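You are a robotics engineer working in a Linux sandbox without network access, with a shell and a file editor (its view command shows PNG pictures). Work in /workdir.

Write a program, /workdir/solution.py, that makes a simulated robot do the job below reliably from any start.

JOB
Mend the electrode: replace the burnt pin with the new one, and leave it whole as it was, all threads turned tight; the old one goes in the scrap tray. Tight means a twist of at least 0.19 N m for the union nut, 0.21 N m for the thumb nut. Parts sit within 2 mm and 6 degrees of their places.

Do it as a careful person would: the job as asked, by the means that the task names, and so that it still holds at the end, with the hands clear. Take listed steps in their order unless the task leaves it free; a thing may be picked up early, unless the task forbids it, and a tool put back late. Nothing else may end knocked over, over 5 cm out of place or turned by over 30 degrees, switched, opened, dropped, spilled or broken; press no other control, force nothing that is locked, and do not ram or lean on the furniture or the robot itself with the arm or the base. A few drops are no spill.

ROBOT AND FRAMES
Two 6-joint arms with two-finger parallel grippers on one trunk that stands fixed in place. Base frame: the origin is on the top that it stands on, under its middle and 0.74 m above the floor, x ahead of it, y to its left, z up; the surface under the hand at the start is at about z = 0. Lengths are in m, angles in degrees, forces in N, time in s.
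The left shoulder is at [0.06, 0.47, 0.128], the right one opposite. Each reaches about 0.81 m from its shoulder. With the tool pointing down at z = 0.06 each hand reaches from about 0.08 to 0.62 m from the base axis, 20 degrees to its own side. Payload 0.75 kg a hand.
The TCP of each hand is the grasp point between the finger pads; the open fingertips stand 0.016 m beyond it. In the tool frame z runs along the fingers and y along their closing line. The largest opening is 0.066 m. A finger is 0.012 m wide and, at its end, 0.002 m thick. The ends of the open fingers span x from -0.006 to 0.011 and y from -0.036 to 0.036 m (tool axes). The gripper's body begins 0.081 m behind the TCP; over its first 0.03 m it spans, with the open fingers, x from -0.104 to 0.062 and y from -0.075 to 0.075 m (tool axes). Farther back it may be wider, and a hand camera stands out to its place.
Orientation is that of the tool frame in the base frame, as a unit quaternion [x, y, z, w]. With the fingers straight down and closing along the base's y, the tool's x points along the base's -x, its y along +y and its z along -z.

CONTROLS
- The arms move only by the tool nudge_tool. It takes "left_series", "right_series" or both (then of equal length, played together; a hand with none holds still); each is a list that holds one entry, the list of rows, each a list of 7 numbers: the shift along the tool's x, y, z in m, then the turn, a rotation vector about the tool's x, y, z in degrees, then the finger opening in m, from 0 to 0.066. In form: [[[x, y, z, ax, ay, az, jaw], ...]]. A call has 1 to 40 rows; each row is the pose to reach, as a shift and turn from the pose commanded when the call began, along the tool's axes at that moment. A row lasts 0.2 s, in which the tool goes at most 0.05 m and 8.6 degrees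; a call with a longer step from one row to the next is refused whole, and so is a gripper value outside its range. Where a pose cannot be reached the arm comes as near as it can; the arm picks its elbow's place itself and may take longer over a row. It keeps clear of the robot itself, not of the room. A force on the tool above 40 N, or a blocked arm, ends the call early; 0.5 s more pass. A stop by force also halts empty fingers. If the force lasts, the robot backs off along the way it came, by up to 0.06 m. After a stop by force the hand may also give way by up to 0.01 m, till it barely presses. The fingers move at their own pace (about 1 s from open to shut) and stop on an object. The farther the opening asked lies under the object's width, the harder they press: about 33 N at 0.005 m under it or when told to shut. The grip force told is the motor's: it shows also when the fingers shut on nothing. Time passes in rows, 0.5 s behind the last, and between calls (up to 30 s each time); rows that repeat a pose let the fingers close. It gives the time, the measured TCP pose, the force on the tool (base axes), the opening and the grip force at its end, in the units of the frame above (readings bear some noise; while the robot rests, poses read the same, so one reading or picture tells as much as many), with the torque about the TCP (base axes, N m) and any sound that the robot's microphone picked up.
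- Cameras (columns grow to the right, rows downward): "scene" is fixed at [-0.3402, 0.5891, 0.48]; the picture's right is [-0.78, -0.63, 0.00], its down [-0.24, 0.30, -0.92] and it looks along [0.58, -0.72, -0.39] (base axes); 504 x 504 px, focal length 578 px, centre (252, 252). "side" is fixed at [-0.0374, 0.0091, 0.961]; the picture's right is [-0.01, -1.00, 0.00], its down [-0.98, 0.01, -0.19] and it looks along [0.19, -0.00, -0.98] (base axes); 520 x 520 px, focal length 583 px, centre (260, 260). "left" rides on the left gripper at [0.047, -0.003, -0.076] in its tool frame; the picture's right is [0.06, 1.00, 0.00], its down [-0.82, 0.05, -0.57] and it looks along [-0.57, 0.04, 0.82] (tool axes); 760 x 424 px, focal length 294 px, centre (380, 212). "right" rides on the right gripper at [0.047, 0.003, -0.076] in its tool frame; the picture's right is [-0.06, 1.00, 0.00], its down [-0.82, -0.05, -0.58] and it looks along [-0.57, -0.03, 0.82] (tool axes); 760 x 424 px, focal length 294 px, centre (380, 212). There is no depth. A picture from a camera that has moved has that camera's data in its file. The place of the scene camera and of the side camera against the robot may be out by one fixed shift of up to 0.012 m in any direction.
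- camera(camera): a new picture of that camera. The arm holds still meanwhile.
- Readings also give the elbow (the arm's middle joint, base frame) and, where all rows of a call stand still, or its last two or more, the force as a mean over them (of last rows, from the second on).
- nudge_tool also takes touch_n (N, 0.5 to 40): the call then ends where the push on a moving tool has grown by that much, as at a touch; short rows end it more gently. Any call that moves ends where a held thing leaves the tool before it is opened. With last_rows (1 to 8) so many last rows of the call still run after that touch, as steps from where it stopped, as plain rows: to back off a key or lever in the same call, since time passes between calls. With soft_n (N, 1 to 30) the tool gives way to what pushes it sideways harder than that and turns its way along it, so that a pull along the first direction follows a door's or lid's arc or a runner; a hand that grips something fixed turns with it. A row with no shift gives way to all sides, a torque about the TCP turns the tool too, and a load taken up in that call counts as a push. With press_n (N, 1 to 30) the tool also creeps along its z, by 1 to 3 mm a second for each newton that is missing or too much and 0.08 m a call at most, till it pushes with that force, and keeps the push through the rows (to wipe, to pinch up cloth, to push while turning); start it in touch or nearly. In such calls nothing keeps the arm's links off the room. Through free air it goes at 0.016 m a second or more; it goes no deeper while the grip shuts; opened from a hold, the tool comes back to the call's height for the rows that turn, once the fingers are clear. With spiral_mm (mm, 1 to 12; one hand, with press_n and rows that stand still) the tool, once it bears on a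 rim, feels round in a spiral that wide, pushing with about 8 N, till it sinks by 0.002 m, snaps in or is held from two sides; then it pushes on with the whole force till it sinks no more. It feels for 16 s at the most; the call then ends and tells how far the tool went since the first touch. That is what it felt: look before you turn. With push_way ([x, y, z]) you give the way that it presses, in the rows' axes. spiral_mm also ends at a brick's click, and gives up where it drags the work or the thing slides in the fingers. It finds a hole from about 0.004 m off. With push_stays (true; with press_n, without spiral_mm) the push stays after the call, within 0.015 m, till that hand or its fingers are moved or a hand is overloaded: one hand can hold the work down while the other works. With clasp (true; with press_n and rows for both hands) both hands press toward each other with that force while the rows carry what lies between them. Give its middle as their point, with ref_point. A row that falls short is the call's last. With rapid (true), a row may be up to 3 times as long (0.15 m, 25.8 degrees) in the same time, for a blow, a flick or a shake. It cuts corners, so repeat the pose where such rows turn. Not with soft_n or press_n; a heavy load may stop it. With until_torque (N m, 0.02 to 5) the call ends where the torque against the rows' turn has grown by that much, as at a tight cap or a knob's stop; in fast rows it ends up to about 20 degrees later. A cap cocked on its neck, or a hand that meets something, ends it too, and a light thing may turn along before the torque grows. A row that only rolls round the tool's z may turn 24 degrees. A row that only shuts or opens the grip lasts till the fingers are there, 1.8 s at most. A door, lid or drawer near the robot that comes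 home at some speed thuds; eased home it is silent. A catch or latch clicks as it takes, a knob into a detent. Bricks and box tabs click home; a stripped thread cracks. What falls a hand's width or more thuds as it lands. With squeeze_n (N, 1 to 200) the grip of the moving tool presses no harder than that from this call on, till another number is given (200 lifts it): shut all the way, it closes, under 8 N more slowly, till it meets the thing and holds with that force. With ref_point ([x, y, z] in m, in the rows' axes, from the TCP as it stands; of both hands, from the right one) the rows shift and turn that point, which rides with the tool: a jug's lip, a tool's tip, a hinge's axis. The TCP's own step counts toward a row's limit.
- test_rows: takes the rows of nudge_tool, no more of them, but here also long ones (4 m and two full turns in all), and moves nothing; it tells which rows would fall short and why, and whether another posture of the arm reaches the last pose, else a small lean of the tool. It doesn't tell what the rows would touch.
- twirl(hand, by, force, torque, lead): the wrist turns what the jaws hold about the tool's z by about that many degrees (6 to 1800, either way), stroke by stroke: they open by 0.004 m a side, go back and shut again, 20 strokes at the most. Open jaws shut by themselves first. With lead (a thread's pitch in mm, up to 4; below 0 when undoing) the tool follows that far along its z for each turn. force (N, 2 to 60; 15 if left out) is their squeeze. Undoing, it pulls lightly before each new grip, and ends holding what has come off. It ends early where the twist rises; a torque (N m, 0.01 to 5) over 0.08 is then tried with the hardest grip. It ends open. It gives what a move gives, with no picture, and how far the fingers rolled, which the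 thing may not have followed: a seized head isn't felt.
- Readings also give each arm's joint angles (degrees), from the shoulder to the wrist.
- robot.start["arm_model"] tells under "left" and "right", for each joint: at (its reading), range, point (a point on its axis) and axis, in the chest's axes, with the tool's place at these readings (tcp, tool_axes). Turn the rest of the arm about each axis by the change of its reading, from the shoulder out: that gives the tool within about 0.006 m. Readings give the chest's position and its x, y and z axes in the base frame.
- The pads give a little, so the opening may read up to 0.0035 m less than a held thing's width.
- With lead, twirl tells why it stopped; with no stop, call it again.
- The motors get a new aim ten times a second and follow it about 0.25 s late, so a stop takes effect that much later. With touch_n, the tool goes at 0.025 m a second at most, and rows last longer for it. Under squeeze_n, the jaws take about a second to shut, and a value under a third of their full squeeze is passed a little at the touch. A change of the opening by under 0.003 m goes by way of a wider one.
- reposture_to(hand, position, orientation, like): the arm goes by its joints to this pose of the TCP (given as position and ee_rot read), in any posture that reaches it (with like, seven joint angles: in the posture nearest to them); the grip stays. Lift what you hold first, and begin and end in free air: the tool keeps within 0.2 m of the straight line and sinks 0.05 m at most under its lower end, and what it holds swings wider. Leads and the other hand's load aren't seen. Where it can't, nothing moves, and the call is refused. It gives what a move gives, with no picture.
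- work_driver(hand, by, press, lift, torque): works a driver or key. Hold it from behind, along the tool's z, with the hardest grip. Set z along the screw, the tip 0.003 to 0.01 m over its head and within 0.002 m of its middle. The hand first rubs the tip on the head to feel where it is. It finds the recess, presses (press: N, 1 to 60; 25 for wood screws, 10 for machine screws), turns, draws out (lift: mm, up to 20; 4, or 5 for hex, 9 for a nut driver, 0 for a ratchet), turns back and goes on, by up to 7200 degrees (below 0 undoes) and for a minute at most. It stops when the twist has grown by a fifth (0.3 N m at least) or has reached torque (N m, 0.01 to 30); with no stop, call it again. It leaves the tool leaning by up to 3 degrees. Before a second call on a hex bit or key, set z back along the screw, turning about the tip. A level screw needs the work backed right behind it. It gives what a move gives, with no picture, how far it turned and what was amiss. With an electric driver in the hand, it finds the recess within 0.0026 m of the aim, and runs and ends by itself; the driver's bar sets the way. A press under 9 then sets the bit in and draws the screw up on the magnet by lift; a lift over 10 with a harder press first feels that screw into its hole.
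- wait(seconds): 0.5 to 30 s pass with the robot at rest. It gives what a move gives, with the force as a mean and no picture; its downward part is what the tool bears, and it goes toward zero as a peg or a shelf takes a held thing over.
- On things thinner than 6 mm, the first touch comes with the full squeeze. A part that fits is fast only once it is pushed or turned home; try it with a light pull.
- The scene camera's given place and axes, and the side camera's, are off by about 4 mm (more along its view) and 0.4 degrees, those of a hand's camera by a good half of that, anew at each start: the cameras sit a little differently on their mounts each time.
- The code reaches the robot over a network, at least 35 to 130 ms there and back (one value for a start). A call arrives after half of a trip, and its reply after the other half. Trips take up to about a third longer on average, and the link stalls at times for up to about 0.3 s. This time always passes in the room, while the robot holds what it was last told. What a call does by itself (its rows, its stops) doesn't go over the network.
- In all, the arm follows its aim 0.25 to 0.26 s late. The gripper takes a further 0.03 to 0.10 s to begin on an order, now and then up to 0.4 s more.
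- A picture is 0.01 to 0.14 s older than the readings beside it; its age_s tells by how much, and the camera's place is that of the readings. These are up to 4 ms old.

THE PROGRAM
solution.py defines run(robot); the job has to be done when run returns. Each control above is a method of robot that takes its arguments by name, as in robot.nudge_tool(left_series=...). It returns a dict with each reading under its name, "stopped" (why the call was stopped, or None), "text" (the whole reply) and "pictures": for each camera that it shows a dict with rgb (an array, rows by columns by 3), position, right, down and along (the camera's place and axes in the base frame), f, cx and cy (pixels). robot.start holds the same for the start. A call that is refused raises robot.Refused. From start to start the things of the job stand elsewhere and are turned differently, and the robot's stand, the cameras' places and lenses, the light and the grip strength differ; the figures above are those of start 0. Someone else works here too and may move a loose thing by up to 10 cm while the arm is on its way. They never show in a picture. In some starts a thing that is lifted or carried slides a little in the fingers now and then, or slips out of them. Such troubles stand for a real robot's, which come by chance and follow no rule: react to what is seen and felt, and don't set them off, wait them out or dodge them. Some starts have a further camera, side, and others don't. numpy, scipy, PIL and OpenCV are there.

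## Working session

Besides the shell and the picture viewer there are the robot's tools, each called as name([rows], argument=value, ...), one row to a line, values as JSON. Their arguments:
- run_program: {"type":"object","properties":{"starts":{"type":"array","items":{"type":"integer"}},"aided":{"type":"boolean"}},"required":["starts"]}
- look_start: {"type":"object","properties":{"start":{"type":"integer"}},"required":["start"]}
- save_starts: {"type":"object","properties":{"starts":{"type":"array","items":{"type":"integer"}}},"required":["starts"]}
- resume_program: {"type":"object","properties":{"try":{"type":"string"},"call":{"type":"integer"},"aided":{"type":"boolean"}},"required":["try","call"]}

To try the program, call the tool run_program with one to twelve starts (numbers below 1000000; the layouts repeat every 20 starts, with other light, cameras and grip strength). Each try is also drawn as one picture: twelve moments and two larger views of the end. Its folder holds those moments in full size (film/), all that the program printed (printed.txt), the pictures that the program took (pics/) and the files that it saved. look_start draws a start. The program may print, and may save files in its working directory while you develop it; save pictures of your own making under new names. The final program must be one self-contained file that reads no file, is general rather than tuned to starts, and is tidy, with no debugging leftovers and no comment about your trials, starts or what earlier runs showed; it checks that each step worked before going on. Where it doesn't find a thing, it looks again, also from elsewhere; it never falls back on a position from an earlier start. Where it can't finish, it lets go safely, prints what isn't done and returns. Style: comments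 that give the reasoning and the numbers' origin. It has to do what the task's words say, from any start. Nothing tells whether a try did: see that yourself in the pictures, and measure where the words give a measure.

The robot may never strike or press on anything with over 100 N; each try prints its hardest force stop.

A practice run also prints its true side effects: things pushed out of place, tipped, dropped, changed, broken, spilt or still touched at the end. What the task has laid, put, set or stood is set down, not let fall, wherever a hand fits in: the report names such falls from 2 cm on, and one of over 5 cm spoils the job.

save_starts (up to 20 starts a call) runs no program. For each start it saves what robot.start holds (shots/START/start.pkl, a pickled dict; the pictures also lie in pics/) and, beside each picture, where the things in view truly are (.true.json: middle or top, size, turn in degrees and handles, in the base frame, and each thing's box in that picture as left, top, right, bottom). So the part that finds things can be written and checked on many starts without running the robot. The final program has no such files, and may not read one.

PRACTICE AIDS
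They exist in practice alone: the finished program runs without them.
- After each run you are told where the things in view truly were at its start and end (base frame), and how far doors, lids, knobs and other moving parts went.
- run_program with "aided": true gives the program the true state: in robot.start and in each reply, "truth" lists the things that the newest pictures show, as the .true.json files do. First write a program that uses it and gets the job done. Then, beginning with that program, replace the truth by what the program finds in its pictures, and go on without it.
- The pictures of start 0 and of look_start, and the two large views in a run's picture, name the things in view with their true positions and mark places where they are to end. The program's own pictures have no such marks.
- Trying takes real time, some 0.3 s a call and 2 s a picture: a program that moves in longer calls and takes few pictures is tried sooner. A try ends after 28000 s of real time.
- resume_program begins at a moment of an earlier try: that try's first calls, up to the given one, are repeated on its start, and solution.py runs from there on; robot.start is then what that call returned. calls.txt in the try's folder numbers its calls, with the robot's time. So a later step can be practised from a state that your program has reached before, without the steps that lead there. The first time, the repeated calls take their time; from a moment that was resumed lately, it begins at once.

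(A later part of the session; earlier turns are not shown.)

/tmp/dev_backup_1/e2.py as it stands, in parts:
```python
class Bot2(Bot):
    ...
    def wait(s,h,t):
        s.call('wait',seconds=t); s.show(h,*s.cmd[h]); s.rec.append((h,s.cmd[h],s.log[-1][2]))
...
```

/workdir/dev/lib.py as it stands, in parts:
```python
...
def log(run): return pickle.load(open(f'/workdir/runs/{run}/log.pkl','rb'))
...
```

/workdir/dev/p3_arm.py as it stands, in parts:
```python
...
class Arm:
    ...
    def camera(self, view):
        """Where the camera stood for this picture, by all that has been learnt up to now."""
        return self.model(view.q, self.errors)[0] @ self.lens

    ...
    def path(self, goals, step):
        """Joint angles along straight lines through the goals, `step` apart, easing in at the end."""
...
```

```bash
cd /workdir/dev; cat p6_job.py
```

```text
# ---------------------------------------------------------------- the job

UPRIGHT = 12 * DEG    # a part that tilts less than this stands on its foot, or falls onto it
SLOW = 0.006          # m a row, for a part that slides on a stud, on the pin or in the bore


class Job(Scene):

    # ---- choosing grips and places

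    def roomiest(self, arm, part, choices, points):
        """Of (tool pose, drawback) pairs, the one that best weighs the room for the hand, on its way straight
        down too, against the drawback (in m of room); None if none has room and is within reach."""
        points = points[np.linalg.norm(points[:, :2] - choices[0][0][:2, 3], axis=1) < 0.25]
        rated = []
        for tool, drawback in choices:
            fingers, body = np.min([hand_gaps(raised(tool, height), part.jaw, points)
                                    for height in np.arange(0, 0.08, 0.015)], axis=0)
            if fingers > 0.001 and body > 0.006:
                rated.append((2 * min(fingers, 0.006) + min(body, 0.02) - drawback, tool))
        rated.sort(key=lambda pair: -pair[0])
        return next((tool for _, tool in rated if arm.posture(tool) is not None), None)

    def hold_for(self, arm, part, T, in_hand, points=None):
        """The tool pose for the part at T, turned about the vertical in any way that makes no difference to it."""
        choices = []
        for spin in np.arange(0, 360, part.period or 30) * DEG:
            tool = upright(T[:3, 3], spin) @ pose(rot=T[:3, :3]) @ inv(in_hand)
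            if not part.period:
                tool = upright(T[:3, 3], spin - yaw_of(T @ inv(in_hand))) @ pose(rot=T[:3, :3]) @ inv(in_hand)
            # Turned a little toward the far side, the last joint has the most room and the camera a free view.
            drawback = 0.002 * abs(wrap(yaw_of(tool) + arm.side * 10 * DEG))
            choices.append((tool, drawback + (0.05 if part.period and arm.holding and spin else 0)))
        return self.roomiest(arm, part, choices, self.obstacles(part) if points is None else points)

    def free_places(self, arm, part):
        """Poses for the part on bare bench on the arm's side, the nearest first. Each leaves 25 mm for the
        fingers all round, and 40 mm to the bench's border."""
        points = self.obstacles(part)
        taken = cKDTree(points[points[:, 2] < 0.15, :2])
        cells = self.bench.cells[::2, ::2].reshape(-1, 3)
        cells = cells[((cells - self.jig.place)[:, 1] * arm.side > 0) & (self.bench.room_at(cells) > 0.05)]
        cells = cells[taken.query(cells[:, :2])[0] > 0.03]
        for cell in cells[np.argsort(np.linalg.norm(cells - part.place * [1, 1, 0], axis=1))]:
            for spin in (0, np.pi / 2)[:2 if part.period else 1]:
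                T = upright(cell, yaw_of(self.jig.T) + spin)
                outline = apply(T, part.cloud[::3])
                if self.bench.room_at(outline).min() > 0.04 and taken.query(outline[:, :2])[0].min() > 0.025:
                    yield T

    # ---- taking up

    def hover(self, arm, thing):
        """A picture from over the thing; from over its grip if it is a part that stands."""
        if isinstance(thing, Part) and tilt_of(thing.T) < UPRIGHT:
            grip = self.hold_for(arm, thing, upright(thing.T[:3, 3], yaw_of(thing.T)), thing.upright_hold)
            if grip is not None:
                return self.look_down(arm, grip[:3, 3] + 0.045 * UP, yaw_of(grip))
        return self.look_down(arm, thing.place + (0.035 + thing.size) * UP, -arm.side * np.pi / 2)

    def locate(self, thing, lean=0.0):
        """Makes sure where the thing is now, and gives the arm for it: the nearer one, reckoned from `lean`
        to the left of it."""
        for _ in range(3):
            arm = self.arm_near(thing.place + [0, lean, 0])
            if not arm.practised:
                self.calibrate(arm)
            if not thing.astray:
                view = self.hover(arm, thing)
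                if view and self.measure(view, thing):
                    return arm
            thing.astray = False
            self.search(thing)
        raise Trouble(f'the {thing.name} cannot be made out')

    def grasp(self, arm, part, grip):
        arm.jaw = part.jaw
        arm.settle(raised(grip, max(arm.tool[2, 3] - grip[2, 3], 0)), 2 * MM)
        arm.move(grip, step=0.008, free=False, touch_n=25)
        if abs(arm.miss(grip)[0][2]) > 0.005:
            raise Trouble(f'the fingers do not get down to the {part.name}')
        arm.settle(grip, 0.8 * MM)

    def close_on(self, arm, part):
        arm.set_jaw(0)
        if not -0.0045 < arm.opening - part.width < 0.002:   # the pads give by up to 3.5 mm
            raise Trouble(f'the fingers did not close on the {part.name}')
        arm.holding, arm.in_hand = part, inv(arm.tool) @ part.T
        arm.in_hand[1, 3] -= apply(arm.in_hand, np.array([0, 0, part.belly]))[1]   # the fingers centre it

    def take(self, part, lean=0.0):
        """Finds the part, stands it up or unscrews it as need be, and lifts it clear. Gives the arm."""
        arm = self.locate(part, lean)
        for _ in range(4):
            if tilt_of(part.T) > UPRIGHT:
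                self.stand_up(arm, part)
                arm = self.locate(part, lean)
        T = upright(part.T[:3, 3], yaw_of(part.T))
        grip = self.hold_for(arm, part, T, part.upright_hold) if tilt_of(part.T) < UPRIGHT else None
        if grip is None:
            raise Trouble(f'the {part.name} cannot be gripped as it lies')
        over_seat = np.linalg.norm((T - self.jig.T @ part.seat)[:2, 3]) < 0.004
        self.grasp(arm, part, grip)
        if over_seat and part.pitch:
            self.unscrew(arm, part)
        else:
            part.T = T
            self.close_on(arm, part)
        foot = (arm.tool @ arm.in_hand)[2, 3]
        arm.move(raised(arm.tool, part.free + 0.006 - foot if over_seat else 0.02), step=SLOW, free=False)
        return arm

    def stand_up(self, arm, part):
        """Grips a fallen part with the hand leaning toward its top, and sets it down on free bench with the
        hand leaning the other way. That turns it by up to 90 degrees."""
        tilt, axis, belly = tilt_of(part.T), part.T[:3, 2], apply(part.T, np.array([0, 0, part.belly]))
        headings = [np.arctan2(axis[1], axis[0])] if tilt < np.pi - UPRIGHT else np.arange(12) * np.pi / 6
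        choices = [(pose(belly, turn(heading * UP) @ turn([0, lean, 0])) @ fingers_down([0, 0, 0], flip) @ pose(-PAD),
                    0.06 * abs(min(tilt, 45 * DEG) - lean))
                   for heading in headings for flip in (0, np.pi) for lean in np.arange(-30, 46, 5) * DEG]
        grip = self.roomiest(arm, part, choices, self.obstacles(part))
        if grip is None:
            raise Trouble(f'there is no room to grip the fallen {part.name}')
        arm.jaw = part.jaw
        self.travel(arm, raised(grip, 0.03))
        self.grasp(arm, part, grip)
        self.close_on(arm, part)
        arm.move(raised(arm.tool, 0.02), step=SLOW, free=False)
        self.put_aside(arm)

    # ---- setting down

    def check_hold(self, view):
        """Finds how the part sits in the fingers. It can slide along the pads and swing about the line between them."""
        arm, part = view.arm, view.arm.holding
        about_pads = adjoint(inv(arm.in_hand) @ pose(PAD))
        doubt = about_pads @ spread(np.array([1.5, 0.4, 2]), np.array([0.7, 3, 0.7])) @ about_pads.T
        fit = view.match(inv(arm.lens) @ arm.in_hand, doubt, part.shape, (), False)
        if fit.share > FOUND - 0.08:
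            arm.in_hand = arm.lens @ fit.T

    def lower(self, arm, tool):
        """Goes straight down to the tool pose and 1.5 mm beyond; tells whether the part got there."""
        for _ in range(3):
            before = arm.tool[2, 3]
            arm.move(raised(tool, -0.0015), step=0.005, free=False, touch_n=15)
            if arm.tool[2, 3] < tool[2, 3] + 0.0005 or arm.tool[2, 3] > before - 0.001:
                break
        return arm.tool[2, 3] < tool[2, 3] + 0.003

    def put(self, arm, T, entry, within):
        """Brings the part to T, straight down from `entry` above it, where it is lined up to `within`."""
        part = arm.holding
        for _ in range(3):
            tool = self.hold_for(arm, part, T, arm.in_hand)
            if tool is None:
                break
            self.travel(arm, raised(tool, entry))
            self.check_hold(self.look(arm))
            tool = self.hold_for(arm, part, T, arm.in_hand)
            if tool is None:
                break
            arm.settle(raised(tool, entry), within)
            if self.lower(arm, tool):
                self.release(arm)
                return
            arm.move(raised(tool, entry), step=SLOW, free=False)
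        raise Trouble(f'the {part.name} does not go down into its place')

    def release(self, arm):
        part, arm.holding = arm.holding, None
        part.T = arm.tool @ arm.in_hand
        arm.set_jaw(part.jaw)

    def withdraw(self, arm):
        arm.move(raised(arm.tool, 0.04), step=0.01, free=False)

    def put_aside(self, arm):
        """Sets the held part on free bench, as nearly upright as the hand has room for."""
        part = arm.holding
        part.T = arm.tool @ arm.in_hand
        points = self.obstacles(part)
        axis = part.T[:3, 2]
        level = turn(np.arctan2(axis[1], axis[0]) * UP)
        for tilt in sorted(rest + more for rest in part.rests for more in (0, 5, 10)):
            for place in itertools.islice(self.free_places(arm, part), 0, 400, 1 if tilt_of(part.T) < UPRIGHT else 10):
                rot = level @ turn([0, tilt * DEG - tilt_of(part.T), 0]) @ level.T @ part.T[:3, :3]
                T = place if part.period else part.resting(place[:3, 3], 0, rot)
                if self.hold_for(arm, part, T, arm.in_hand, points) is not None:
                    self.put(arm, T, 0.012, 2 * MM)
                    self.withdraw(arm)
                    return
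        raise Trouble(f'there is no room on the bench for the {part.name}')

    # ---- threads

    def stroke(self, arm):
        """The range of the last joint through which the hand can roll here, clear of the trunk and the leaflet."""
        points = np.vstack([apply(self.trunk.T, self.trunk.cloud), self.bench.cloud])
        ends = []
        for way in (-1, 1):
            angle = 0
            while abs(arm.rolled + angle + way * 3 * DEG) < 166 * DEG and hand_gaps(
                    arm.tool @ upright([0, 0, 0], angle + way * 3 * DEG), WIDE_OPEN, points)[1] > MARGIN + 0.003:
                angle += way * 3 * DEG
            ends.append(arm.rolled + angle)
        if ends[1] - ends[0] < np.pi / 2:
            raise Trouble('the hand has no room to turn')
        return ends

    def centre(self, arm, nut, turns, within=0.8 * MM, offset=0.0):
        """Sets the open fingers round the nut as it stands so many turns above its seat."""
        height = nut.grip + nut.pitch * np.clip(turns, 0, nut.turns_on)
        arm.settle(fingers_down((self.jig.T @ nut.seat)[:3, 3] + height * UP, yaw_of(arm.tool)) @ pose([-offset, 0, 0]),
                   within)

    def unscrew(self, arm, nut):
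        """Undoes the nut, stroke by stroke, till it follows a light pull. Ends holding it."""
        loosely, start = nut.width + 0.007, arm.rolled
        low, high = self.stroke(arm)
        for _ in range(4):
            goal = nut.undone + max(nut.turns_on - nut.undone, 0.5) + 0.4
            while nut.undone < goal - 0.01:
                angle = min(high - low, (goal - nut.undone) * 2 * np.pi)
                arm.roll(low + angle - arm.rolled, loosely)
                self.centre(arm, nut, nut.undone, 1.2 * MM)
                arm.roll(-angle, 0, nut.pitch * angle / (2 * np.pi))
                if arm.opening < nut.width - 0.0045:
                    raise Trouble(f'the fingers missed the {nut.name}')
                nut.undone += angle / (2 * np.pi)
            arm.roll(start - arm.rolled, loosely)
            self.centre(arm, nut, nut.turns_on, offset=PAD[0])
            nut.T = self.jig.T @ nut.loose
            self.close_on(arm, nut)
            # The arm gives 1 mm for 3 N, so this pulls with under 20 N on a nut that is still caught.
            held = arm.tool
            arm.move(raised(held, 0.006), step=SLOW, free=False)
            if arm.tool[2, 3] > held[2, 3] + 0.0025:
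                return
            arm.move(held, free=False)
            arm.holding = None
        raise Trouble(f'the {nut.name} does not come off')

    def screw_on(self, arm, nut):
        """Runs the nut down till the twist rises, then tightens it in small steps."""
        loosely, turns, idle = nut.width + 0.007, 0, []
        low, high = self.stroke(arm)
        angle = high - low
        # The thread may take up to one turn to catch. Strokes that can reach the seat go at half the speed,
        # since a stop takes effect 0.25 s late.
        while turns < nut.turns_on + 2.5:
            arm.roll(low - arm.rolled, loosely)
            self.centre(arm, nut, nut.turns_on - max(turns - 0.5, 0), 1.2 * MM)
            turns += angle / (2 * np.pi)
            nut.undone = max(nut.turns_on - turns, 0)
            if not arm.roll(angle, 0, -nut.pitch * angle / (2 * np.pi), until_torque=0.1,
                            rate=(23 if turns < nut.turns_on - 0.3 else 12) * DEG):
                turns -= (high - arm.rolled) / (2 * np.pi)
                if turns > nut.turns_on - 0.6:
                    break
            else:
                idle.append(arm.torque)
        else:
            raise Trouble(f'the {nut.name} does not run down')
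        self.tighten(arm, nut, max(np.median(idle), 0) if idle else 0.05, (low + high) / 2)

    def tighten(self, arm, nut, idle, middle):
        """The twist is the wrist's torque less that of free running. It is brought 0.1 N m above what is asked,
        five times the reading's noise. It grows by about 0.017 N m a degree."""
        for _ in range(3):
            arm.roll(middle - 30 * DEG - arm.rolled, nut.width + 0.007)
            self.centre(arm, nut, 0, offset=PAD[0])   # off the pads' middle, the nut walks out under this load
            arm.set_jaw(0)
            twists = [0.0]
            while arm.rolled < middle + 30 * DEG and np.mean(twists[-2:]) < nut.tight + 0.1:
                arm.roll(np.clip((nut.tight + 0.1 - twists[-1]) / 0.035, 1.5, 5) * DEG, 0, hold=2)
                twists.append(arm.torque - idle)
            arm.set_jaw(nut.jaw)
            if max(np.convolve(twists, [0.5, 0.5], 'valid')) > nut.tight + 0.06:
                return
        raise Trouble(f'the {nut.name} does not come tight')

    # ---- the steps

    def lay_aside(self, part):
        arm = self.take(part, -self.tray_side * 0.02)
        self.put_aside(arm)
        self.locate(part)

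    def scrap(self, pin):
        self.locate(self.tray)
        arm = self.take(pin, self.tray_side * 0.09)
        self.put(arm, upright(self.tray.T[:3, 3] * [1, 1, 0] + TRAY_FLOOR * UP), 0.03, 2 * MM)
        self.withdraw(arm)
        self.locate(pin)
        if not self.in_tray(pin):
            raise Trouble(f'the {pin.name} is not in the tray')

    def in_tray(self, pin):
        return (np.abs(apply(inv(self.tray.T) @ pin.T, pin.cloud))[:, :2] < self.tray.high[:2]).all()

    def install(self, part):
        arm = self.take(part)
        T = self.jig.T @ part.loose
        self.put(arm, T, part.free + 0.004 - T[2, 3], 0.4 * MM)
        if part.pitch:
            part.undone = part.turns_on
            self.screw_on(arm, part)
        self.withdraw(arm)
        part.T = self.jig.T @ part.seat
        if not self.seated(self.hover(arm, part), part):
            part.astray = True
            raise Trouble(f'the {part.name} is not on its seat')

    def seated(self, view, part):
        seat = self.jig.T @ part.seat
        fit = self.fit(view, part, seat, spread(np.array([0.7, 0.7, 3]), np.array([3, 3, 1]), seat), False)
        return fit.share > FOUND - 0.08 and np.linalg.norm((fit.T - seat)[:3, 3]) < 0.002 and tilt_of(fit.T) < 5 * DEG

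    def free_hand(self, arm):
        """After trouble: a part still held is left on the jig if it is caught there, else set on the bench."""
        part = arm.holding
        if part:
            part.T = arm.tool @ arm.in_hand
            caught = np.linalg.norm((part.T - self.jig.T @ part.seat)[:2, 3]) < 0.004 and part.T[2, 3] < part.free - 0.003
            if arm.opening > 0.003 and not caught:
                self.put_aside(arm)
                return
            self.release(arm)
            part.astray = True
        elif arm.jaw == 0:
            arm.set_jaw(arm.opening + 0.01)
        self.withdraw(arm)

    def do(self, step, part):
        for _ in range(4):
            try:
                return step(part)
            except Trouble as trouble:
                print(f'{trouble}; trying again')
                if self.busy:
                    self.free_hand(self.busy)
        raise Trouble(f'gave up on the {part.name}')

    def steps(self):
        self.tray_side = np.sign((self.tray.place - self.jig.place)[1])
        nuts = sorted(self.thumb_nuts, key=lambda nut: -self.tray_side * nut.place[1])
        covers = [*nuts, self.guard, self.union_nut, self.face, self.sleeve]
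        return ([(self.lay_aside, part) for part in covers] + [(self.scrap, self.old_pin)]
                + [(self.install, part) for part in [self.new_pin, *covers[::-1]]])
```

```bash
cd /workdir/dev; cat build.py hooks.py dbg.py lib.py pl.py pv.py; ls ../runs | tail -20; ls ../runs/013_start14 | head -30
```

```text
import sys,base64,zlib,glob
# usage: build.py main.py[,..] [run call]   |  build.py final
src=''.join(open(f).read() for f in sorted(glob.glob('/workdir/dev/p[0-9]_*.py')))
if sys.argv[1]!='final':
    call=0; st=''
    if len(sys.argv)>2:
        call=int(sys.argv[3]); st=base64.b64encode(open(f'/workdir/runs/{sys.argv[2]}/ck_{call}.pkl','rb').read()).decode()
    src+=f'\nRESUME_CALL={call}\nRESUME_STATE="{st}"\n'+open('/workdir/dev/dbg.py').read()+''.join(open('/workdir/dev/'+m).read() for m in sys.argv[1].split(','))
open('/workdir/solution.py','w').write(src); compile(src,'s','exec')
G={}
def P(*a): print(G['r'].n,f"{G['r'].clock:.0f}s",*a)
def hook(cls,name,after=None,before=None):
    f=getattr(cls,name)
    def g(s,*a,**k):
        b=before(s,*a,**k) if before else None
        r=f(s,*a,**k)
        if after: after(s,r,b,*a,**k)
        return r
    setattr(cls,name,g)
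def base(job):
    # world frame -> true base frame, from the jig's true pose
    if 'jig' not in G: return inv(job.trunk.T)
    y=min((np.pi/2,-np.pi/2),key=lambda y:abs(wrap(y-yaw_of(job.jig.T))))
    return upright([*G['jig'][:2],0],y)@inv(job.jig.T)
def vs(job,thing,T=None):
    T=thing.T if T is None else T
    p=apply(base(job)@T,thing.middle); t=truth(G['r'],thing.name,p)
    s=f'{thing.name} at {p*1000} tilt {tilt_of(T)/DEG:.1f}'
    if t: s+=f" err {(p-t['centre'])*1000} true tilt {t['tilt']} yaw {t['yaw']}"
    return s
def snap(view):
    job=G['job']; a=view.arm
    open(f'v_{G["r"].n}.pkl','wb').write(dumps(dict(n=G['r'].n,arm=a.name,rgb=view.rgb,f=view.f,q=view.q,opening=view.opening,errors=a.errors,lens=a.lens,camera=a.camera(view),
        things=[(t.name,t.T) for t in job.things],holding=a.holding and job.things.index(a.holding),in_hand=a.in_hand,truth=G['r'].truth,base=base(job) if job.jig.T is not None else None)))
hook(Arm,'look',lambda s,r,b:snap(r))
def keep(s,r,b,*a,**k): G['fit']=r
hook(View,'match',keep)
hook(Scene,'sight',lambda s,r,b,view,*a:P('sight',view.arm.name,f"{G['fit'].share:.2f} {G['fit'].count}",(view.arm.tool-b)[:3,3]*1000),lambda s,view,*a:view.arm.tool)
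hook(Scene,'measure',lambda s,r,b,view,thing:P('measure',r,f"{G['fit'].share:.2f} {G['fit'].count}",vs(s,thing),'moved',(thing.T-b)[:3,3]*1000),lambda s,view,thing:thing.T)
hook(Scene,'inspect',lambda s,r,b,thing,place:P('inspect',r,apply(base(s),place)*1000,vs(s,thing) if r else ''))
hook(Scene,'search',None,lambda s,thing:P('SEARCH',vs(s,thing)))
hook(Scene,'calibrate',lambda s,r,b,arm:P('calibrated',arm.name,'zero',arm.errors[:6]/DEG,'jig in base',(inv(twist(arm.errors[8:14]))@s.jig.T)[:2,3]*1000,'by trunk',(inv(s.trunk.T)@s.jig.T)[:2,3]*1000))
def ch(s,r,b,view):
    a=view.arm; x=untwist(a.in_hand@pose([0,0,a.holding.belly]) @inv(b@pose([0,0,a.holding.belly])))
    bl=np.array([0,0,a.holding.belly])
    P('hold',f"{G['fit'].share:.2f} {G['fit'].count}",'belly',apply(a.in_hand,bl)*1000,'shift',(apply(a.in_hand,bl)-apply(b,bl))*1000,'turn',x[3:]/DEG,vs(s,a.holding,a.tool@a.in_hand))
hook(Job,'check_hold',ch,lambda s,view:view.arm.in_hand)
hook(Job,'close_on',lambda s,r,b,arm,part:P('closed',arm.name,part.name,round(arm.opening*1000,1),'yaw',round(yaw_of(arm.tool)/DEG),'lean',round(180-tilt_of(arm.tool)/DEG),'belly',apply(arm.in_hand,np.array([0,0,part.belly]))*1000))
hook(Job,'lower',lambda s,r,b,arm,tool:P('lower',r,'entry miss',b*1000,'end miss',arm.miss(tool)[0]*1000,'F',arm.reply[arm.name+'_force']),lambda s,arm,tool:arm.miss(tool)[0][:2])
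hook(Job,'seated',lambda s,r,b,view,part:P('seated',r,f"{G['fit'].share:.2f} {G['fit'].count}",vs(s,part,G['fit'].T)))
hook(Job,'stroke',lambda s,r,b,arm:P('stroke',np.array(r)/DEG))
def rl(s,r,b,angle,jaw,*a,**k):
    if jaw==0: P('roll',round(angle/DEG,1),'did',round((s.rolled-b)/DEG,1),'T',s.torque,'o',round(s.opening*1000,1),'tool',apply(base(G['job']),s.tool[:3,3])*1000)
hook(Arm,'roll',rl,lambda s,*a,**k:s.rolled)
def run(robot):
    robot=G['r']=Spy(robot); t0=time.time()
    try:
        if RESUME_STATE:
            job,first,jig=restore(robot); G['job']=job
            if jig: G['jig']=jig
        else:
            t=truth(robot,'spatter guard')
            if t: G['jig']=t['centre']
            job=G['job']=Job(robot); job.survey(); first=0; job.plan=[(f.__name__,p) for f,p in job.steps()]
            P('surveyed',vs(job,job.tray),vs(job,job.new_pin))
        main(robot,job,first)
    except Exception: print(traceback.format_exc())
    finally:
        print('real',round(time.time()-t0),'cpu',round(time.process_time()))
        pickle.dump(robot.log,open('log.pkl','wb'))
def main(robot,job,first):
    for k,(name,part) in enumerate(job.plan):
        if k<first: continue
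        checkpoint(robot,(job,k,G.get('jig'))); P('=====',k,name,part.name)
        job.do(getattr(job,name),part)
    job.rest(job.busy); P('DONE')


import pickle, base64, zlib, time, sys, io, copyreg, traceback, functools
np.set_printoptions(precision=1, suppress=True, linewidth=250)
class Spy:
    """dev only: counts and logs calls"""
    def __init__(s, robot):
        s._r=robot; s.start=robot.start; s.Refused=robot.Refused; s.n=RESUME_CALL; s.log=[]; s.truth=robot.start.get('truth'); s.clock=0
    def __getattr__(s,name):
        if name.startswith('_'): raise AttributeError(name)
        def f(**k):
            r=getattr(s._r,name)(**k)
            s.n+=1
            s.truth=r.get('truth',s.truth); s.clock=r.get('clock',s.clock)
            s.log.append((s.n,name,k,{a:b for a,b in r.items() if a not in('pictures',)}))
            if r.get('stopped'): print(s.n,'STOPPED',r['stopped'][:90])
            for l in r.get('text','').split('\n'):
                if 'heard' in l or 'short' in l: print(s.n,'TEXT',l[:200])
            return r
        return f
def truth(robot,name,near=None):
    name={'sleeve':'insulating sleeve','electrode face':'copper electrode face'}.get(name,name)
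    L=[t for t in robot.truth or [] if t['name']==name and 'centre' in t]
    if not L: return None
    return min(L,key=lambda t:np.linalg.norm(np.array(t['centre'][:2])-near[:2])) if near is not None else L[0]
class _P(pickle.Pickler):
    def persistent_id(s,o):
        if isinstance(o,Spy): return 'spy'
        if isinstance(o,type) and globals().get(o.__name__) is o and o.__module__==Spy.__module__: return 'cls:'+o.__name__
    def reducer_override(s,o):
        if type(o).__module__==Spy.__module__ and not isinstance(o,type) and globals().get(type(o).__name__) is type(o):
            return (copyreg._reconstructor,(type(o),object,None),o.__dict__)
        return NotImplemented
def dumps(state):
    b=io.BytesIO(); _P(b).dump(state); return zlib.compress(b.getvalue(),1)
def loads(data,robot=None):
    class U(pickle.Unpickler):
        def persistent_load(s,i): return robot if i=='spy' else globals()[i[4:]]
    return U(io.BytesIO(zlib.decompress(data))).load()
def checkpoint(robot,state):
    open(f'ck_{robot.n}.pkl','wb').write(dumps(state)); print('checkpoint',robot.n)
def restore(robot):
    return loads(base64.b64decode(RESUME_STATE),robot)
import pickle,sys,glob
import numpy as np
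for f in sorted(glob.glob('/workdir/dev/p[0-9]_*.py')): exec(open(f).read())
RESUME_CALL=0
exec(open('/workdir/dev/dbg.py').read())
def vw(run,n):
    return loads(open(f'/workdir/runs/{run}/v_{n}.pkl','rb').read())
def vlist(run): return sorted(int(f.split('_')[-1][:-4]) for f in glob.glob(f'/workdir/runs/{run}/v_*.pkl'))
def log(run): return pickle.load(open(f'/workdir/runs/{run}/log.pkl','rb'))
def mkview(d):
    w=View(dict(rgb=d['rgb'],f=d['f'],cx=380,cy=212)); w.mask_fingers(inv(d['lens']),d['opening']); return w
def crop(view,items,c,half=70,sc=3,label=''):
    im=cv2.resize(view.rgb[...,::-1],None,fx=sc,fy=sc,interpolation=cv2.INTER_CUBIC)
    for k,(shape,T) in enumerate(items):
        P,_=view.visible_edges(T,shape,[o for j,o in enumerate(items) if j!=k])
        for u in view.project(apply(T,P)): cv2.circle(im,tuple(((u+.5)*sc-.5).round().astype(int).tolist()),1,[(0,255,0),(255,0,255),(255,255,0),(0,255,255)][k%4],-1)
    im=np.pad(im,((half*sc*2,)*2,(half*sc*2,)*2,(0,0))); u,v=(np.clip(c,-half,[760+half,424+half]).astype(int)+2*half)*sc
    im=im[v-half*sc:v+half*sc,u-half*sc:u+half*sc].copy(); cv2.putText(im,str(label),(3,14),0,.5,(0,255,255))
    return im
def sheet(ims,cols,name='/tmp/m.png'):
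    ims=list(ims)
    while len(ims)%cols: ims.append(ims[0]*0)
    cv2.imwrite(name,np.vstack([np.hstack(ims[i:i+cols]) for i in range(0,len(ims),cols)]))
import sys; sys.path.insert(0,'/workdir/dev')
from lib import *
# pl.py run arm a b [thing]
run,arm,a,b=sys.argv[1:5]
for n,name,k,r in log(run):
    if int(a)<=n<=int(b):
        rows=k.get(arm+'_series',[[]])[0]
        t=[ (x['name'][:9],x['centre'],x.get('tilt'),x['yaw']) for x in r.get('truth',[]) if len(sys.argv)>5 and any(s in x['name'] for s in sys.argv[5:]) and 'centre' in x] if name=='camera' else ''
        print(n,name[:5],r['clock'],len(rows),np.array(rows[-1])*[1e3,1e3,1e3,1,1,1,1e3] if rows else '',np.array(r[arm+'_position'])*1000,'F',r[arm+'_force'],'T',r[arm+'_wrist_torque'][2],'o',r[arm+'_opening'],(r['stopped'] or '')[:60],t)
import sys; sys.path.insert(0,'/workdir/dev')
from lib import *
# pv.py run cols scale n1 n2 ...
run=sys.argv[1]; sc=float(sys.argv[3]); ims=[]
for n in sys.argv[4:]:
    im=cv2.resize(vw(run,n)['rgb'][...,::-1],None,fx=sc,fy=sc,interpolation=cv2.INTER_AREA); cv2.putText(im,n,(3,14),0,.5,(0,255,255)); ims.append(im)
sheet(ims,int(sys.argv[2]))
008_start0
009_start0
010_start0
011_start0
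012_start0
012_start1
012_start12
012_start14
012_start15
012_start17
012_start2
012_start3
012_start5
012_start6
012_start8
012_start9
013_start1
013_start14
013_start2
013_start9
calls.txt
ck_102.pkl
ck_121.pkl
ck_15.pkl
ck_154.pkl
ck_57.pkl
film
film.png
log.pkl
pics
printed.txt
solution.py
v_102.pkl
v_104.pkl
v_11.pkl
v_114.pkl
v_121.pkl
v_124.pkl
v_13.pkl
v_147.pkl
v_15.pkl
v_154.pkl
v_156.pkl
v_163.pkl
v_168.pkl
v_172.pkl
v_176.pkl
v_18.pkl
v_182.pkl
v_188.pkl
```

```bash
cd /workdir/dev; python3 - <<'E'
import re
s=open('pl.py').read()
s=s.replace("        print(n,name[:5],r['clock']","        if 'clock' not in r: print(n,name,t); continue\n        print(n,name[:5],r['clock']")
open('pl.py','w').write(s)
E
grep -n "" ../runs/013_start14/printed.txt | sed -n '/face/,$p' | head -40 | cut -c1-260; python3 pl.py 013_start14 right 150 165 sleeve face
```

```text
72:154 385s ===== 4 lay_aside electrode face
73:156 389s sight right 0.75 421 [-0.1 -0.  -0. ]
74:156 389s measure True 0.81 189 electrode face at [150.   -0.9  73.9] tilt 0.5 err [-0.   0.1 -0.1] true tilt 0 yaw -90.0 moved [ 0.  -0.8 -0. ]
75:160 397s closed right electrode face 23.3 yaw 0 lean 0 belly [ 3. -0.  9.]
76:162 TEXT heard: thud
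77:163 406s hold 0.76 209 belly [3.3 0.  9. ] shift [0.2 0.  0. ] turn [-0.  -0.9  0. ] electrode face at [248.1 -54.3  28.9] tilt 1.0 err [ 0.1 -0.3 -0.1] true tilt 0 yaw 0.0
78:164 STOPPED stopped in row 5 (right hand): the force on the tool changed by as much as was asked; the 
79:165 STOPPED stopped in row 3 (right hand): the force on the tool changed by as much as was asked; the 
80:165 409s lower False entry miss [ 1.2 -1.4] end miss [ -0.4  -0.9 -11.8] F [-6.2, -12.6, -1.4]
81:168 412s hold 0.31 188 belly [3.3 0.  9. ] shift [0. 0. 0.] turn [0. 0. 0.] electrode face at [249.4 -55.4  24.2] tilt 1.0 err [ 0.4  0.6 -1.8] true tilt 19 yaw 1.0
82:169 STOPPED stopped in row 3 (right hand): the force on the tool changed by as much as was asked; the 
83:169 414s lower False entry miss [ 0.  -0.7] end miss [  0.1   0.6 -10.2] F [-1.2, -2.9, -1.1]
84:172 417s hold 0.31 188 belly [3.3 0.  9. ] shift [0. 0. 0.] turn [0. 0. 0.] electrode face at [248.7 -57.   24.7] tilt 1.0 err [-0.3 -0.  -1.3] true tilt 20 yaw 1.0
85:173 STOPPED stopped in row 5 (right hand): the force on the tool changed by as much as was asked; the 
86:173 419s lower False entry miss [0.7 1. ] end miss [ -1.4  -3.  -10.3] F [0.1, 1.5, -0.3]
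87:the electrode face does not go down into its place; trying again
88:176 422s hold 0.33 188 belly [3.3 0.  9. ] shift [0. 0. 0.] turn [0. 0. 0.] electrode face at [248.7 -58.3  25.7] tilt 1.0 err [ 0.7 -0.3 -1.3] true tilt 20 yaw 0.0
89:178 STOPPED stopped in row 6 (right hand): the force on the tool changed by as much as was asked; the 
90:179 STOPPED stopped in row 4 (right hand): the force on the tool changed by as much as was asked; the 
91:179 427s lower False entry miss [ 0.3 -0.8] end miss [ -1.8  -4.1 -10.4] F [0.5, 2.1, 0.5]
92:182 430s hold 0.35 186 belly [3.3 0.  9. ] shift [0. 0. 0.] turn [0. 0. 0.] electrode face at [249.2 -59.   25.2] tilt 0.7 err [ 0.2  0.  -0.8] true tilt 21 yaw 0.0
93:184 STOPPED stopped in row 4 (right hand): the force on the tool changed by as much as was asked; the 
94:185 STOPPED stopped in row 3 (right hand): the force on the tool changed by as much as was asked; the 
95:185 435s lower False entry miss [0.1 0.3] end miss [ 1.8  3.  -9.2] F [-2.4, -5.6, -1.2]
96:188 438s hold 0.15 207 belly [3.3 0.  9. ] shift [0. 0. 0.] turn [0. 0. 0.] electrode face at [247.5 -57.5  27.1] tilt 1.1 err [ 0.5  0.5 -1.9] true tilt 21 yaw 1.0
97:190 STOPPED stopped in row 6 (right hand): the force on the tool changed by as much as was asked; the 
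98:191 STOPPED stopped in row 3 (right hand): the force on the tool changed by as much as was asked; the 
99:191 443s lower False entry miss [ 0.9 -0.4] end miss [ -1.9  -6.8 -10.1] F [-4.1, -7.8, -0.6]
100:Traceback (most recent call last):
101:  File "solution.py", line 1510, in do
102:    return step(part)
103:  File "solution.py", line 1459, in lay_aside
104:    self.put_aside(arm)
105:    ~~~~~~~~~~~~~~^^^^^
106:  File "solution.py", line 1362, in put_aside
107:    self.put(arm, T, 0.012, 2 * MM)
108:    ~~~~~~~~^^^^^^^^^^^^^^^^^^^^^^^
109:  File "solution.py", line 1340, in put
110:    raise Trouble(f'the {part.name} does not go down into its place')
111:<run_path>.Trouble: the electrode face does not go down into its place
150 nudge 379.3 4 [-0.2  1.   2.8 -0.  -0.1 -0.2  0. ] [ 140.1 -212.7   19.6] F [-1.4, -2.7, 1.9] T 0.05 o 0.0416 stopped in row 3 (right hand): the force on the tool changed 
151 nudge 380.4 2 [ 0.   0.   0.   0.   0.   0.  55.4] [ 140.3 -212.8   19.6] F [-1.1, -0.5, 0.4] T 0.03 o 0.0554  
152 nudge 382.8 9 [ -1.2  -1.9 -39.6   0.1  -0.1   0.1  55.4] [ 141.2 -213.8   59. ] F [-1.2, -3.0, -1.5] T 0.02 o 0.0554  
153 nudge 384.6 6 [-0.3 -0.4 -4.7 -0.7 -0.5  0.2 66. ] [ 141.1 -214.    63.1] F [0.8, -0.7, -1.1] T -0.04 o 0.066  
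154 camera [('copper el', [0.15, -0.001, 0.074], 0, -90.0)]
155 nudge 389.0 17 [-26.5 208.1 -72.8  -0.2  -0.5   1.   66. ] [159.6  -3.3 127.3] F [-3.0, -13.4, -4.8] T -0.02 o 0.066  
156 camera [('copper el', [0.15, -0.001, 0.074], 0, -90.0)]
157 nudge 393.1 11 [ 2.1  1.  43.7 -0.4 -0.  -0.5 37.8] [158.7  -3.7  82.6] F [0.1, 4.3, -0.1] T -0.02 o 0.0381  
158 nudge 394.4 4 [ 0.  -0.  -0.  -0.   0.  -0.  37.8] [158.8  -2.3  83.2] F [0.2, 0.9, -1.1] T -0.02 o 0.0381  
159 nudge 395.8 4 [ 0.  -0.1  0.1  0.   0.   0.1 37.8] [158.1  -3.8  82.7] F [-0.6, -1.8, -0.4] T 0.03 o 0.0381  
160 nudge 397.0 2 [0. 0. 0. 0. 0. 0. 0.] [158.4  -3.8  82.8] F [-1.1, -7.2, 0.7] T 0.0 o 0.0233  
161 nudge 400.3 14 [ -1.7  -1.7 -50.6   0.2  -0.1   0.4   0. ] [158.7  -3.9 128.6] F [0.2, -0.5, -4.5] T 0.0 o 0.0233  
162 nudge 405.5 22 [-90.9 -49.9 100.   -0.3   0.4 -90.8   0. ] [251.8 -53.4  37.9] F [-1.9, -1.8, -2.0] T 0.02 o 0.0233  
163 camera [('copper el', [0.248, -0.054, 0.029], 0, 0.0)]
164 nudge 407.5 9 [ 0.2 -0.5 16.7  0.   0.9 -0.1  0. ] [254.5 -51.9  33.6] F [-1.6, -3.1, -1.6] T 0.01 o 0.0233 stopped in row 5 (right hand): the force on the tool changed 
165 nudge 409.0 8 [ 2.4  1.8 12.1 -0.4  1.2 -0.2  0. ] [253.5 -53.9  34.7] F [-6.2, -12.6, -1.4] T 0.04 o 0.0233 stopped in row 3 (right hand): the force on the tool changed 
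```

```bash
cd /workdir/dev; cat > ../solution.py <<'E'
import numpy as np
def run(robot):
    def show(tag):
        for c in ('right','scene'):
            r=robot.camera(camera=c)
            print(tag,c,[(t['name'][:8],t['centre'],t.get('tilt')) for t in r['truth'] if 'centre' in t and ('sleeve' in t['name'] or 'face' in t['name'] or 'burnt' in t['name'])])
    rows=[[-0.0017*s,-0.0017*s,-0.0506*s,0.2*s,-0.1*s,0.4*s,0] for s in np.linspace(0.1,1,10)]
    r=robot.nudge_tool(right_series=[rows+[rows[-1]]*3]); print(r['right_position'],r['right_force'],r['text'][-100:])
    show('up')
    robot.wait(seconds=3)
    show('later')
    r=robot.nudge_tool(right_series=[[[0,0,-0.005*k,0,0,0,0] for k in range(1,5)]]); print(r['right_position'],r['right_force'],r['text'][-100:])
    show('higher')
E
python3 - <<'E'
import sys; sys.path.insert(0,'/workdir/dev')
from lib import *
for n,name,k,r in log('013_start14'):
    if n in (161,162):
        print(np.array(k['right_series'][0])*[1e3,1e3,1e3,1,1,1,1e3]); print(r['text'])
E
```

```text
[[ -0.9   1.  -10.9  -0.6  -0.2   0.2   0. ]
 [ -1.    0.8 -16.7  -0.6  -0.2   0.2   0. ]
 [ -1.2   0.5 -22.4  -0.6  -0.2   0.2   0. ]
 [ -1.3   0.3 -28.2  -0.6  -0.2   0.2   0. ]
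 [ -1.5   0.  -34.   -0.6  -0.3   0.3   0. ]
 [ -1.6  -0.2 -39.7  -0.6  -0.3   0.3   0. ]
 [ -1.7  -0.5 -45.5  -0.6  -0.3   0.3   0. ]
 [ -1.9  -0.7 -51.3  -0.6  -0.3   0.4   0. ]
 [ -2.   -0.9 -55.   -0.6  -0.3   0.4   0. ]
 [ -2.   -1.  -56.5  -0.6  -0.3   0.4   0. ]
 [ -2.   -1.  -57.1  -0.6  -0.3   0.4   0. ]
 [ -2.   -1.  -57.1  -0.6  -0.3   0.4   0. ]
 [ -2.   -1.  -57.1  -0.6  -0.3   0.4   0. ]
 [ -1.7  -1.7 -50.6   0.2  -0.1   0.4   0. ]]
clock: 400.3
left_position: [0.1684, 0.301, 0.2466]
left_ee_rot: [0.0, 1.0, 0.014, -0.015]
left_force: [-0.4, 0.2, -0.6]
left_wrist_torque: [-0.01, -0.03, 0.01]
left_opening: 0.0656
left_grip_force: 0.1
left_joint angles: [56.8, -28.4, 0.0, 113.4, 0.6, 97.2, 56.7]
left_elbow: [0.011, 0.5451, 0.42]
right_position: [0.1587, -0.0039, 0.1286]
right_ee_rot: [-0.009, 1.0, -0.022, 0.012]
right_force: [0.2, -0.5, -4.5]
right_wrist_torque: [0.3, -0.02, 0.0]
right_opening: 0.0233
right_grip_force: 32.9
right_joint angles: [78.8, 26.4, 0.0, 71.6, -1.9, 84.1, 77.9]
right_elbow: [0.096, -0.2869, 0.3698]
right joints allow a turn about the tool's z of: [90.0, -250.0]
chest position: [-0.0, -0.0, 0.1279]
chest axes: [[1.0, 0.0, 0.0], [0.0, 1.0, 0.0], [0.0, 0.0, 1.0]]
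[[ -0.7   0.1 -16.5  -0.1   0.    0.1   0. ]
 [ -7.5  -3.8 -12.4   0.3   0.1  -5.6   0. ]
 [-13.9  -5.9 -12.1   0.3   0.2 -11.3   0. ]
 [-20.6  -8.3 -11.8   0.3   0.1 -16.9   0. ]
 [-26.9 -10.8 -10.6   0.2   0.1 -22.6   0. ]
 [-33.1 -13.5 -10.1   0.2   0.1 -28.2   0. ]
 [-38.7 -15.7  11.2   1.1   0.7 -33.9   0. ]
 [-43.9 -18.4  36.5   1.    0.8 -39.7   0. ]
 [-48.9 -21.2  60.3   0.9   0.9 -45.5   0. ]
 [-54.6 -24.5  66.1   0.8   1.  -51.2   0. ]
 [-60.1 -28.   72.    0.7   1.  -56.8   0. ]
 [-65.5 -31.7  77.8   0.6   1.1 -62.5   0. ]
 [-70.8 -35.5  83.5   0.5   1.1 -68.2   0. ]
 [-75.9 -39.5  89.2   0.4   1.1 -73.8   0. ]
 [-81.  -43.6  94.9   0.3   1.2 -79.5   0. ]
 [-85.9 -47.9 100.5   0.2   1.2 -85.2   0. ]
 [-89.  -50.8 104.2   0.1   1.2 -88.9   0. ]
 [-90.2 -51.9 105.6   0.1   1.2 -90.3   0. ]
 [-90.7 -52.4 106.1   0.1   1.2 -90.9   0. ]
 [-90.7 -52.4 106.1   0.1   1.2 -90.9   0. ]
 [-90.7 -52.4 106.1   0.1   1.2 -90.9   0. ]
 [-90.9 -49.9 100.   -0.3   0.4 -90.8   0. ]]
clock: 405.5
left_position: [0.1684, 0.301, 0.2466]
left_ee_rot: [0.0, 1.0, 0.014, -0.015]
left_force: [-0.3, 0.2, 0.5]
left_wrist_torque: [-0.02, 0.0, 0.0]
left_opening: 0.0656
left_grip_force: 0.1
left_joint angles: [56.8, -28.4, 0.0, 113.4, 0.6, 97.2, 56.7]
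left_elbow: [0.011, 0.5451, 0.42]
right_position: [0.2518, -0.0534, 0.0379]
right_ee_rot: [0.718, -0.696, 0.018, 0.005]
right_force: [-1.9, -1.8, -2.0]
right_wrist_torque: [0.27, -0.17, 0.02]
right_opening: 0.0233
right_grip_force: 32.6
right_joint angles: [66.0, 27.7, 0.0, 87.7, -1.9, 66.0, -25.0]
right_elbow: [0.1382, -0.2942, 0.366]
right joints allow a turn about the tool's z of: [200.0, -150.0]
chest position: [-0.0, -0.0, 0.1279]
chest axes: [[1.0, 0.0, 0.0], [0.0, 1.0, 0.0], [0.0, 0.0, 1.0]]
heard: thud
```

resume_program(try="013_start14", call=160, aided=true)

```text
start 14: the program ran to its end; ended at 405 s after 9 calls; force stops 0; side effects: nutel head is still touched; picture: runs/014_start14/film.png
truly, at the start (base frame, m): new pin middle [0.21, -0.19, 0.037], turned -90.0 degrees; copper electrode face middle [0.15, 0.0, 0.074], turned -90.0 degrees; spatter guard middle [0.15, 0.0, 0.077], turned -90.0 degrees; union nut middle [0.15, 0.0, 0.061], turned -90.0 degrees; thumb nut middle [0.15, 0.058, 0.091], turned -90.0 degrees; thumb nut middle [0.15, -0.058, 0.091], turned -90.0 degrees; burnt pin middle [0.15, 0.0, 0.073], turned -90.0 degrees; scrap tray top [0.152, 0.155, 0.004], turned -159.0 degrees; leaflet middle [0.377, 0.106, 0.133], turned -81.0 degrees; scrap tray middle [0.152, 0.155, 0.014], turned -159.0 degrees
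truly, at the end (base frame, m): new pin middle [0.21, -0.19, 0.037], turned -90.0 degrees; insulating sleeve middle [0.15, 0.0, 0.062], turned -90.0 degrees; copper electrode face middle [0.149, -0.001, 0.132], turned -90.0 degrees; spatter guard middle [0.083, -0.138, 0.005], turned 0.0 degrees; union nut middle [0.132, -0.209, 0.009], turned 60.0 degrees; thumb nut middle [0.057, 0.1, 0.009], turned -110.0 degrees; thumb nut middle [0.2, -0.126, 0.009], turned -138.0 degrees; burnt pin middle [0.15, 0.0, 0.073], turned -99.0 degrees; scrap tray top [0.152, 0.155, 0.004], turned -159.0 degrees; scrap tray middle [0.152, 0.155, 0.014], turned -159.0 degrees; leaflet middle [0.377, 0.106, 0.133], turned -81.0 degrees
[0.1587, -0.0055, 0.1219] [0.2, 1.9, -7.9] chest position: [-0.0, -0.0, 0.1279]
chest axes: [[1.0, 0.0, 0.0], [0.0, 1.0, 0.0], [0.0, 0.0, 1.0]]
up right [('insulati', [0.15, 0.0, 0.062], 0), ('copper e', [0.149, -0.003, 0.114], 1), ('burnt pi', [0.15, 0.0, 0.073], 0)]
up scene [('insulati', [0.15, 0.0, 0.062], 0), ('copper e', [0.149, -0.003, 0.114], 1), ('burnt pi', [0.15, 0.0, 0.073], 0)]
later right [('insulati', [0.15, 0.0, 0.062], 0), ('copper e', [0.149, -0.002, 0.115], 1), ('burnt pi', [0.15, 0.0, 0.073], 0)]
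later scene [('insulati', [0.15, 0.0, 0.062], 0), ('copper e', [0.149, -0.002, 0.115], 1), ('burnt pi', [0.15, 0.0, 0.073], 0)]
[0.1587, -0.0039, 0.141] [0.8, 2.0, -7.8] chest position: [-0.0, -0.0, 0.1279]
chest axes: [[1.0, 0.0, 0.0], [0.0, 1.0, 0.0], [0.0, 0.0, 1.0]]
higher right [('insulati', [0.15, 0.0, 0.062], 0), ('copper e', [0.149, -0.001, 0.132], 1), ('burnt pi', [0.15, 0.0, 0.073], 0)]
higher scene [('insulati', [0.15, 0.0, 0.062], 0), ('copper e', [0.149, -0.001, 0.132], 1), ('burnt pi', [0.15, 0.0, 0.073], 0)]
```

```bash
cd /workdir/dev; python3 - <<'E'
import sys; sys.path.insert(0,'/workdir/dev')
from lib import *
R={n:k for n,name,k,r in log('013_start14') if n in (161,162)}
open('/workdir/solution.py','w').write(f'''
R={R!r}
def run(robot):
    def show(tag):
        for c in ('scene',):
            r=robot.camera(camera=c)
            print(tag,c,[(t['name'][:8],t['centre'],t.get('tilt')) for t in r['truth'] if 'centre' in t and ('sleeve' in t['name'] or 'face' in t['name'] or 'burnt' in t['name'])])
    r=robot.nudge_tool(**R[161]); print(r['right_position'],r['right_force'],r['text'][-20:])
    show('up'); robot.camera(camera='right')
    r=robot.nudge_tool(**R[162]); print(r['right_position'],r['right_force'],r['text'][-20:])
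    show('there')
''')
E
tail -5 ../runs/013_start14/calls.txt; sed -n 158,164p ../runs/013_start14/calls.txt | cut -c1-200
```

```text
188 437.9 s camera
189 439.3 s nudge_tool
190 441.3 s nudge_tool
191 442.8 s nudge_tool
192 444.7 s nudge_tool
158 394.4 s nudge_tool
159 395.8 s nudge_tool
160 397.0 s nudge_tool
161 400.3 s nudge_tool
162 405.5 s nudge_tool
163 405.6 s camera
164 407.5 s nudge_tool
```

resume_program(try="013_start14", call=160, aided=true)

```text
start 14: the program ran to its end; ended at 405 s after 5 calls; force stops 0; side effects: nutel head is still touched; picture: runs/015_start14/film.png
truly, at the start (base frame, m): new pin middle [0.21, -0.19, 0.037], turned -90.0 degrees; copper electrode face middle [0.15, 0.0, 0.074], turned -90.0 degrees; spatter guard middle [0.15, 0.0, 0.077], turned -90.0 degrees; union nut middle [0.15, 0.0, 0.061], turned -90.0 degrees; thumb nut middle [0.15, 0.058, 0.091], turned -90.0 degrees; thumb nut middle [0.15, -0.058, 0.091], turned -90.0 degrees; burnt pin middle [0.15, 0.0, 0.073], turned -90.0 degrees; scrap tray top [0.152, 0.155, 0.004], turned -159.0 degrees; leaflet middle [0.377, 0.106, 0.133], turned -81.0 degrees; scrap tray middle [0.152, 0.155, 0.014], turned -159.0 degrees
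truly, at the end (base frame, m): new pin middle [0.21, -0.19, 0.037], turned -90.0 degrees; copper electrode face middle [0.249, -0.056, 0.028], turned 0.0 degrees; spatter guard middle [0.083, -0.138, 0.005], turned 0.0 degrees; union nut middle [0.132, -0.209, 0.009], turned 60.0 degrees; thumb nut middle [0.057, 0.1, 0.009], turned -110.0 degrees; thumb nut middle [0.2, -0.126, 0.009], turned -138.0 degrees; burnt pin middle [0.15, 0.0, 0.073], turned -92.0 degrees; scrap tray top [0.152, 0.155, 0.004], turned -159.0 degrees; leaflet middle [0.377, 0.106, 0.133], turned -81.0 degrees; scrap tray middle [0.152, 0.155, 0.014], turned -159.0 degrees
[0.1588, -0.0039, 0.1284] [0.2, 0.6, -4.8] 0], [0.0, 0.0, 1.0]]
up scene [('insulati', [0.15, -0.001, 0.107], 6), ('copper e', [0.149, -0.001, 0.12], 1), ('burnt pi', [0.15, 0.0, 0.073], 0)]
[0.2528, -0.0556, 0.0361] [0.1, 0.6, -0.8] 0, 1.0]]
heard: thud
there scene [('insulati', [0.239, -0.344, 0.008], 90), ('copper e', [0.249, -0.056, 0.028], 1), ('burnt pi', [0.15, 0.0, 0.073], 0)]
```

```bash
cd /workdir/dev; python3 - <<'E'
import sys; sys.path.insert(0,'/workdir/dev')
from lib import *
R={n:k for n,name,k,r in log('013_start14') if n in (161,162)}
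open('/workdir/solution.py','w').write(f'''
import numpy as np
R={R!r}
def run(robot):
    def show(tag):
        for c in ('scene',):
            r=robot.camera(camera=c)
            print(tag,c,[(t['name'][:8],t['centre'],t.get('tilt')) for t in r['truth'] if 'centre' in t and ('sleeve' in t['name'] or 'face' in t['name'] or 'burnt' in t['name'])])
    rows=R[161]['right_series'][0][:4]
    r=robot.nudge_tool(right_series=[rows+[rows[-1]]*2]); print(r['right_position'],r['right_force'])
    show('up'); robot.camera(camera='right')
    for dx,dy in ((0.003,0),(-0.006,0),(0.003,0.003),(0,-0.006),(0,0.003)):
        r=robot.nudge_tool(right_series=[[[dx,dy,0,0,0,0,0]]*2]); print(r['right_position'],r['right_force'])
        show('w')
    robot.camera(camera='right')
''')
E
```

```text
(no output)
```

resume_program(try="013_start14", call=160, aided=true)

```text
start 14: the program ran to its end; ended at 404 s after 14 calls; force stops 0; side effects: nutel head is still touched; picture: runs/016_start14/film.png
truly, at the start (base frame, m): new pin middle [0.21, -0.19, 0.037], turned -90.0 degrees; copper electrode face middle [0.15, 0.0, 0.074], turned -90.0 degrees; spatter guard middle [0.15, 0.0, 0.077], turned -90.0 degrees; union nut middle [0.15, 0.0, 0.061], turned -90.0 degrees; thumb nut middle [0.15, 0.058, 0.091], turned -90.0 degrees; thumb nut middle [0.15, -0.058, 0.091], turned -90.0 degrees; burnt pin middle [0.15, 0.0, 0.073], turned -90.0 degrees; scrap tray top [0.152, 0.155, 0.004], turned -159.0 degrees; leaflet middle [0.377, 0.106, 0.133], turned -81.0 degrees; scrap tray middle [0.152, 0.155, 0.014], turned -159.0 degrees
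truly, at the end (base frame, m): new pin middle [0.21, -0.19, 0.037], turned -90.0 degrees; insulating sleeve middle [0.15, 0.0, 0.062], turned -90.0 degrees; copper electrode face middle [0.15, -0.001, 0.095], turned -90.0 degrees; spatter guard middle [0.083, -0.138, 0.005], turned 0.0 degrees; union nut middle [0.132, -0.209, 0.009], turned 60.0 degrees; thumb nut middle [0.057, 0.1, 0.009], turned -110.0 degrees; thumb nut middle [0.2, -0.126, 0.009], turned -138.0 degrees; burnt pin middle [0.15, 0.0, 0.073], turned -92.0 degrees; scrap tray top [0.152, 0.155, 0.004], turned -159.0 degrees; scrap tray middle [0.152, 0.155, 0.014], turned -159.0 degrees; leaflet middle [0.377, 0.106, 0.133], turned -81.0 degrees
[0.1584, -0.0045, 0.0996] [-0.1, 1.6, -8.2]
up scene [('insulati', [0.15, -0.001, 0.079], 2), ('copper e', [0.149, -0.002, 0.091], 1), ('burnt pi', [0.15, -0.001, 0.073], 2)]
[0.1572, -0.0041, 0.1011] [1.7, 5.3, -6.4]
w scene [('insulati', [0.149, -0.001, 0.08], 2), ('copper e', [0.148, -0.001, 0.092], 1), ('burnt pi', [0.149, 0.0, 0.073], 2)]
[0.1603, -0.0036, 0.1023] [-1.0, -2.9, -7.8]
w scene [('insulati', [0.15, 0.0, 0.062], 1), ('copper e', [0.151, -0.001, 0.094], 0), ('burnt pi', [0.151, 0.0, 0.073], 1)]
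[0.1598, -0.001, 0.1057] [-1.2, -7.2, -6.2]
w scene [('insulati', [0.15, 0.0, 0.062], 0), ('copper e', [0.151, 0.002, 0.097], 0), ('burnt pi', [0.15, 0.0, 0.073], 0)]
[0.1592, -0.0039, 0.1037] [4.4, 19.7, -0.3]
w scene [('insulati', [0.15, 0.0, 0.062], 0), ('copper e', [0.15, -0.001, 0.095], 0), ('burnt pi', [0.15, 0.0, 0.073], 0)]
[0.1591, -0.0041, 0.104] [-0.5, -1.4, -6.3]
w scene [('insulati', [0.15, 0.0, 0.062], 0), ('copper e', [0.15, -0.001, 0.095], 0), ('burnt pi', [0.15, 0.0, 0.073], 0)]
```

```bash
cd /workdir; ls runs/013_start1/film runs/016_start14/pics | head -50; python3 - <<'E'
import cv2,glob
f=sorted(glob.glob('/workdir/runs/016_start14/pics/*scene.png'))[-1]
im=cv2.imread(f); print(im.shape)
cv2.imwrite('/tmp/m.png',cv2.resize(im,None,fx=2,fy=2,interpolation=cv2.INTER_CUBIC))
E
```

```text
runs/013_start1/film:
00_0s.png
01_29s.png
02_55s.png
03_77s.png
04_100s.png
05_120s.png
06_155s.png
07_188s.png
08_235s.png
09_295s.png
10_347s.png
11_425s.png

runs/016_start14/pics:
199_scene.json
199_scene.png
200_right.json
200_right.png
202_scene.json
202_scene.png
204_scene.json
204_scene.png
206_scene.json
206_scene.png
208_scene.json
208_scene.png
210_scene.json
210_scene.png
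211_right.json
211_right.png
(504, 504, 3)
```

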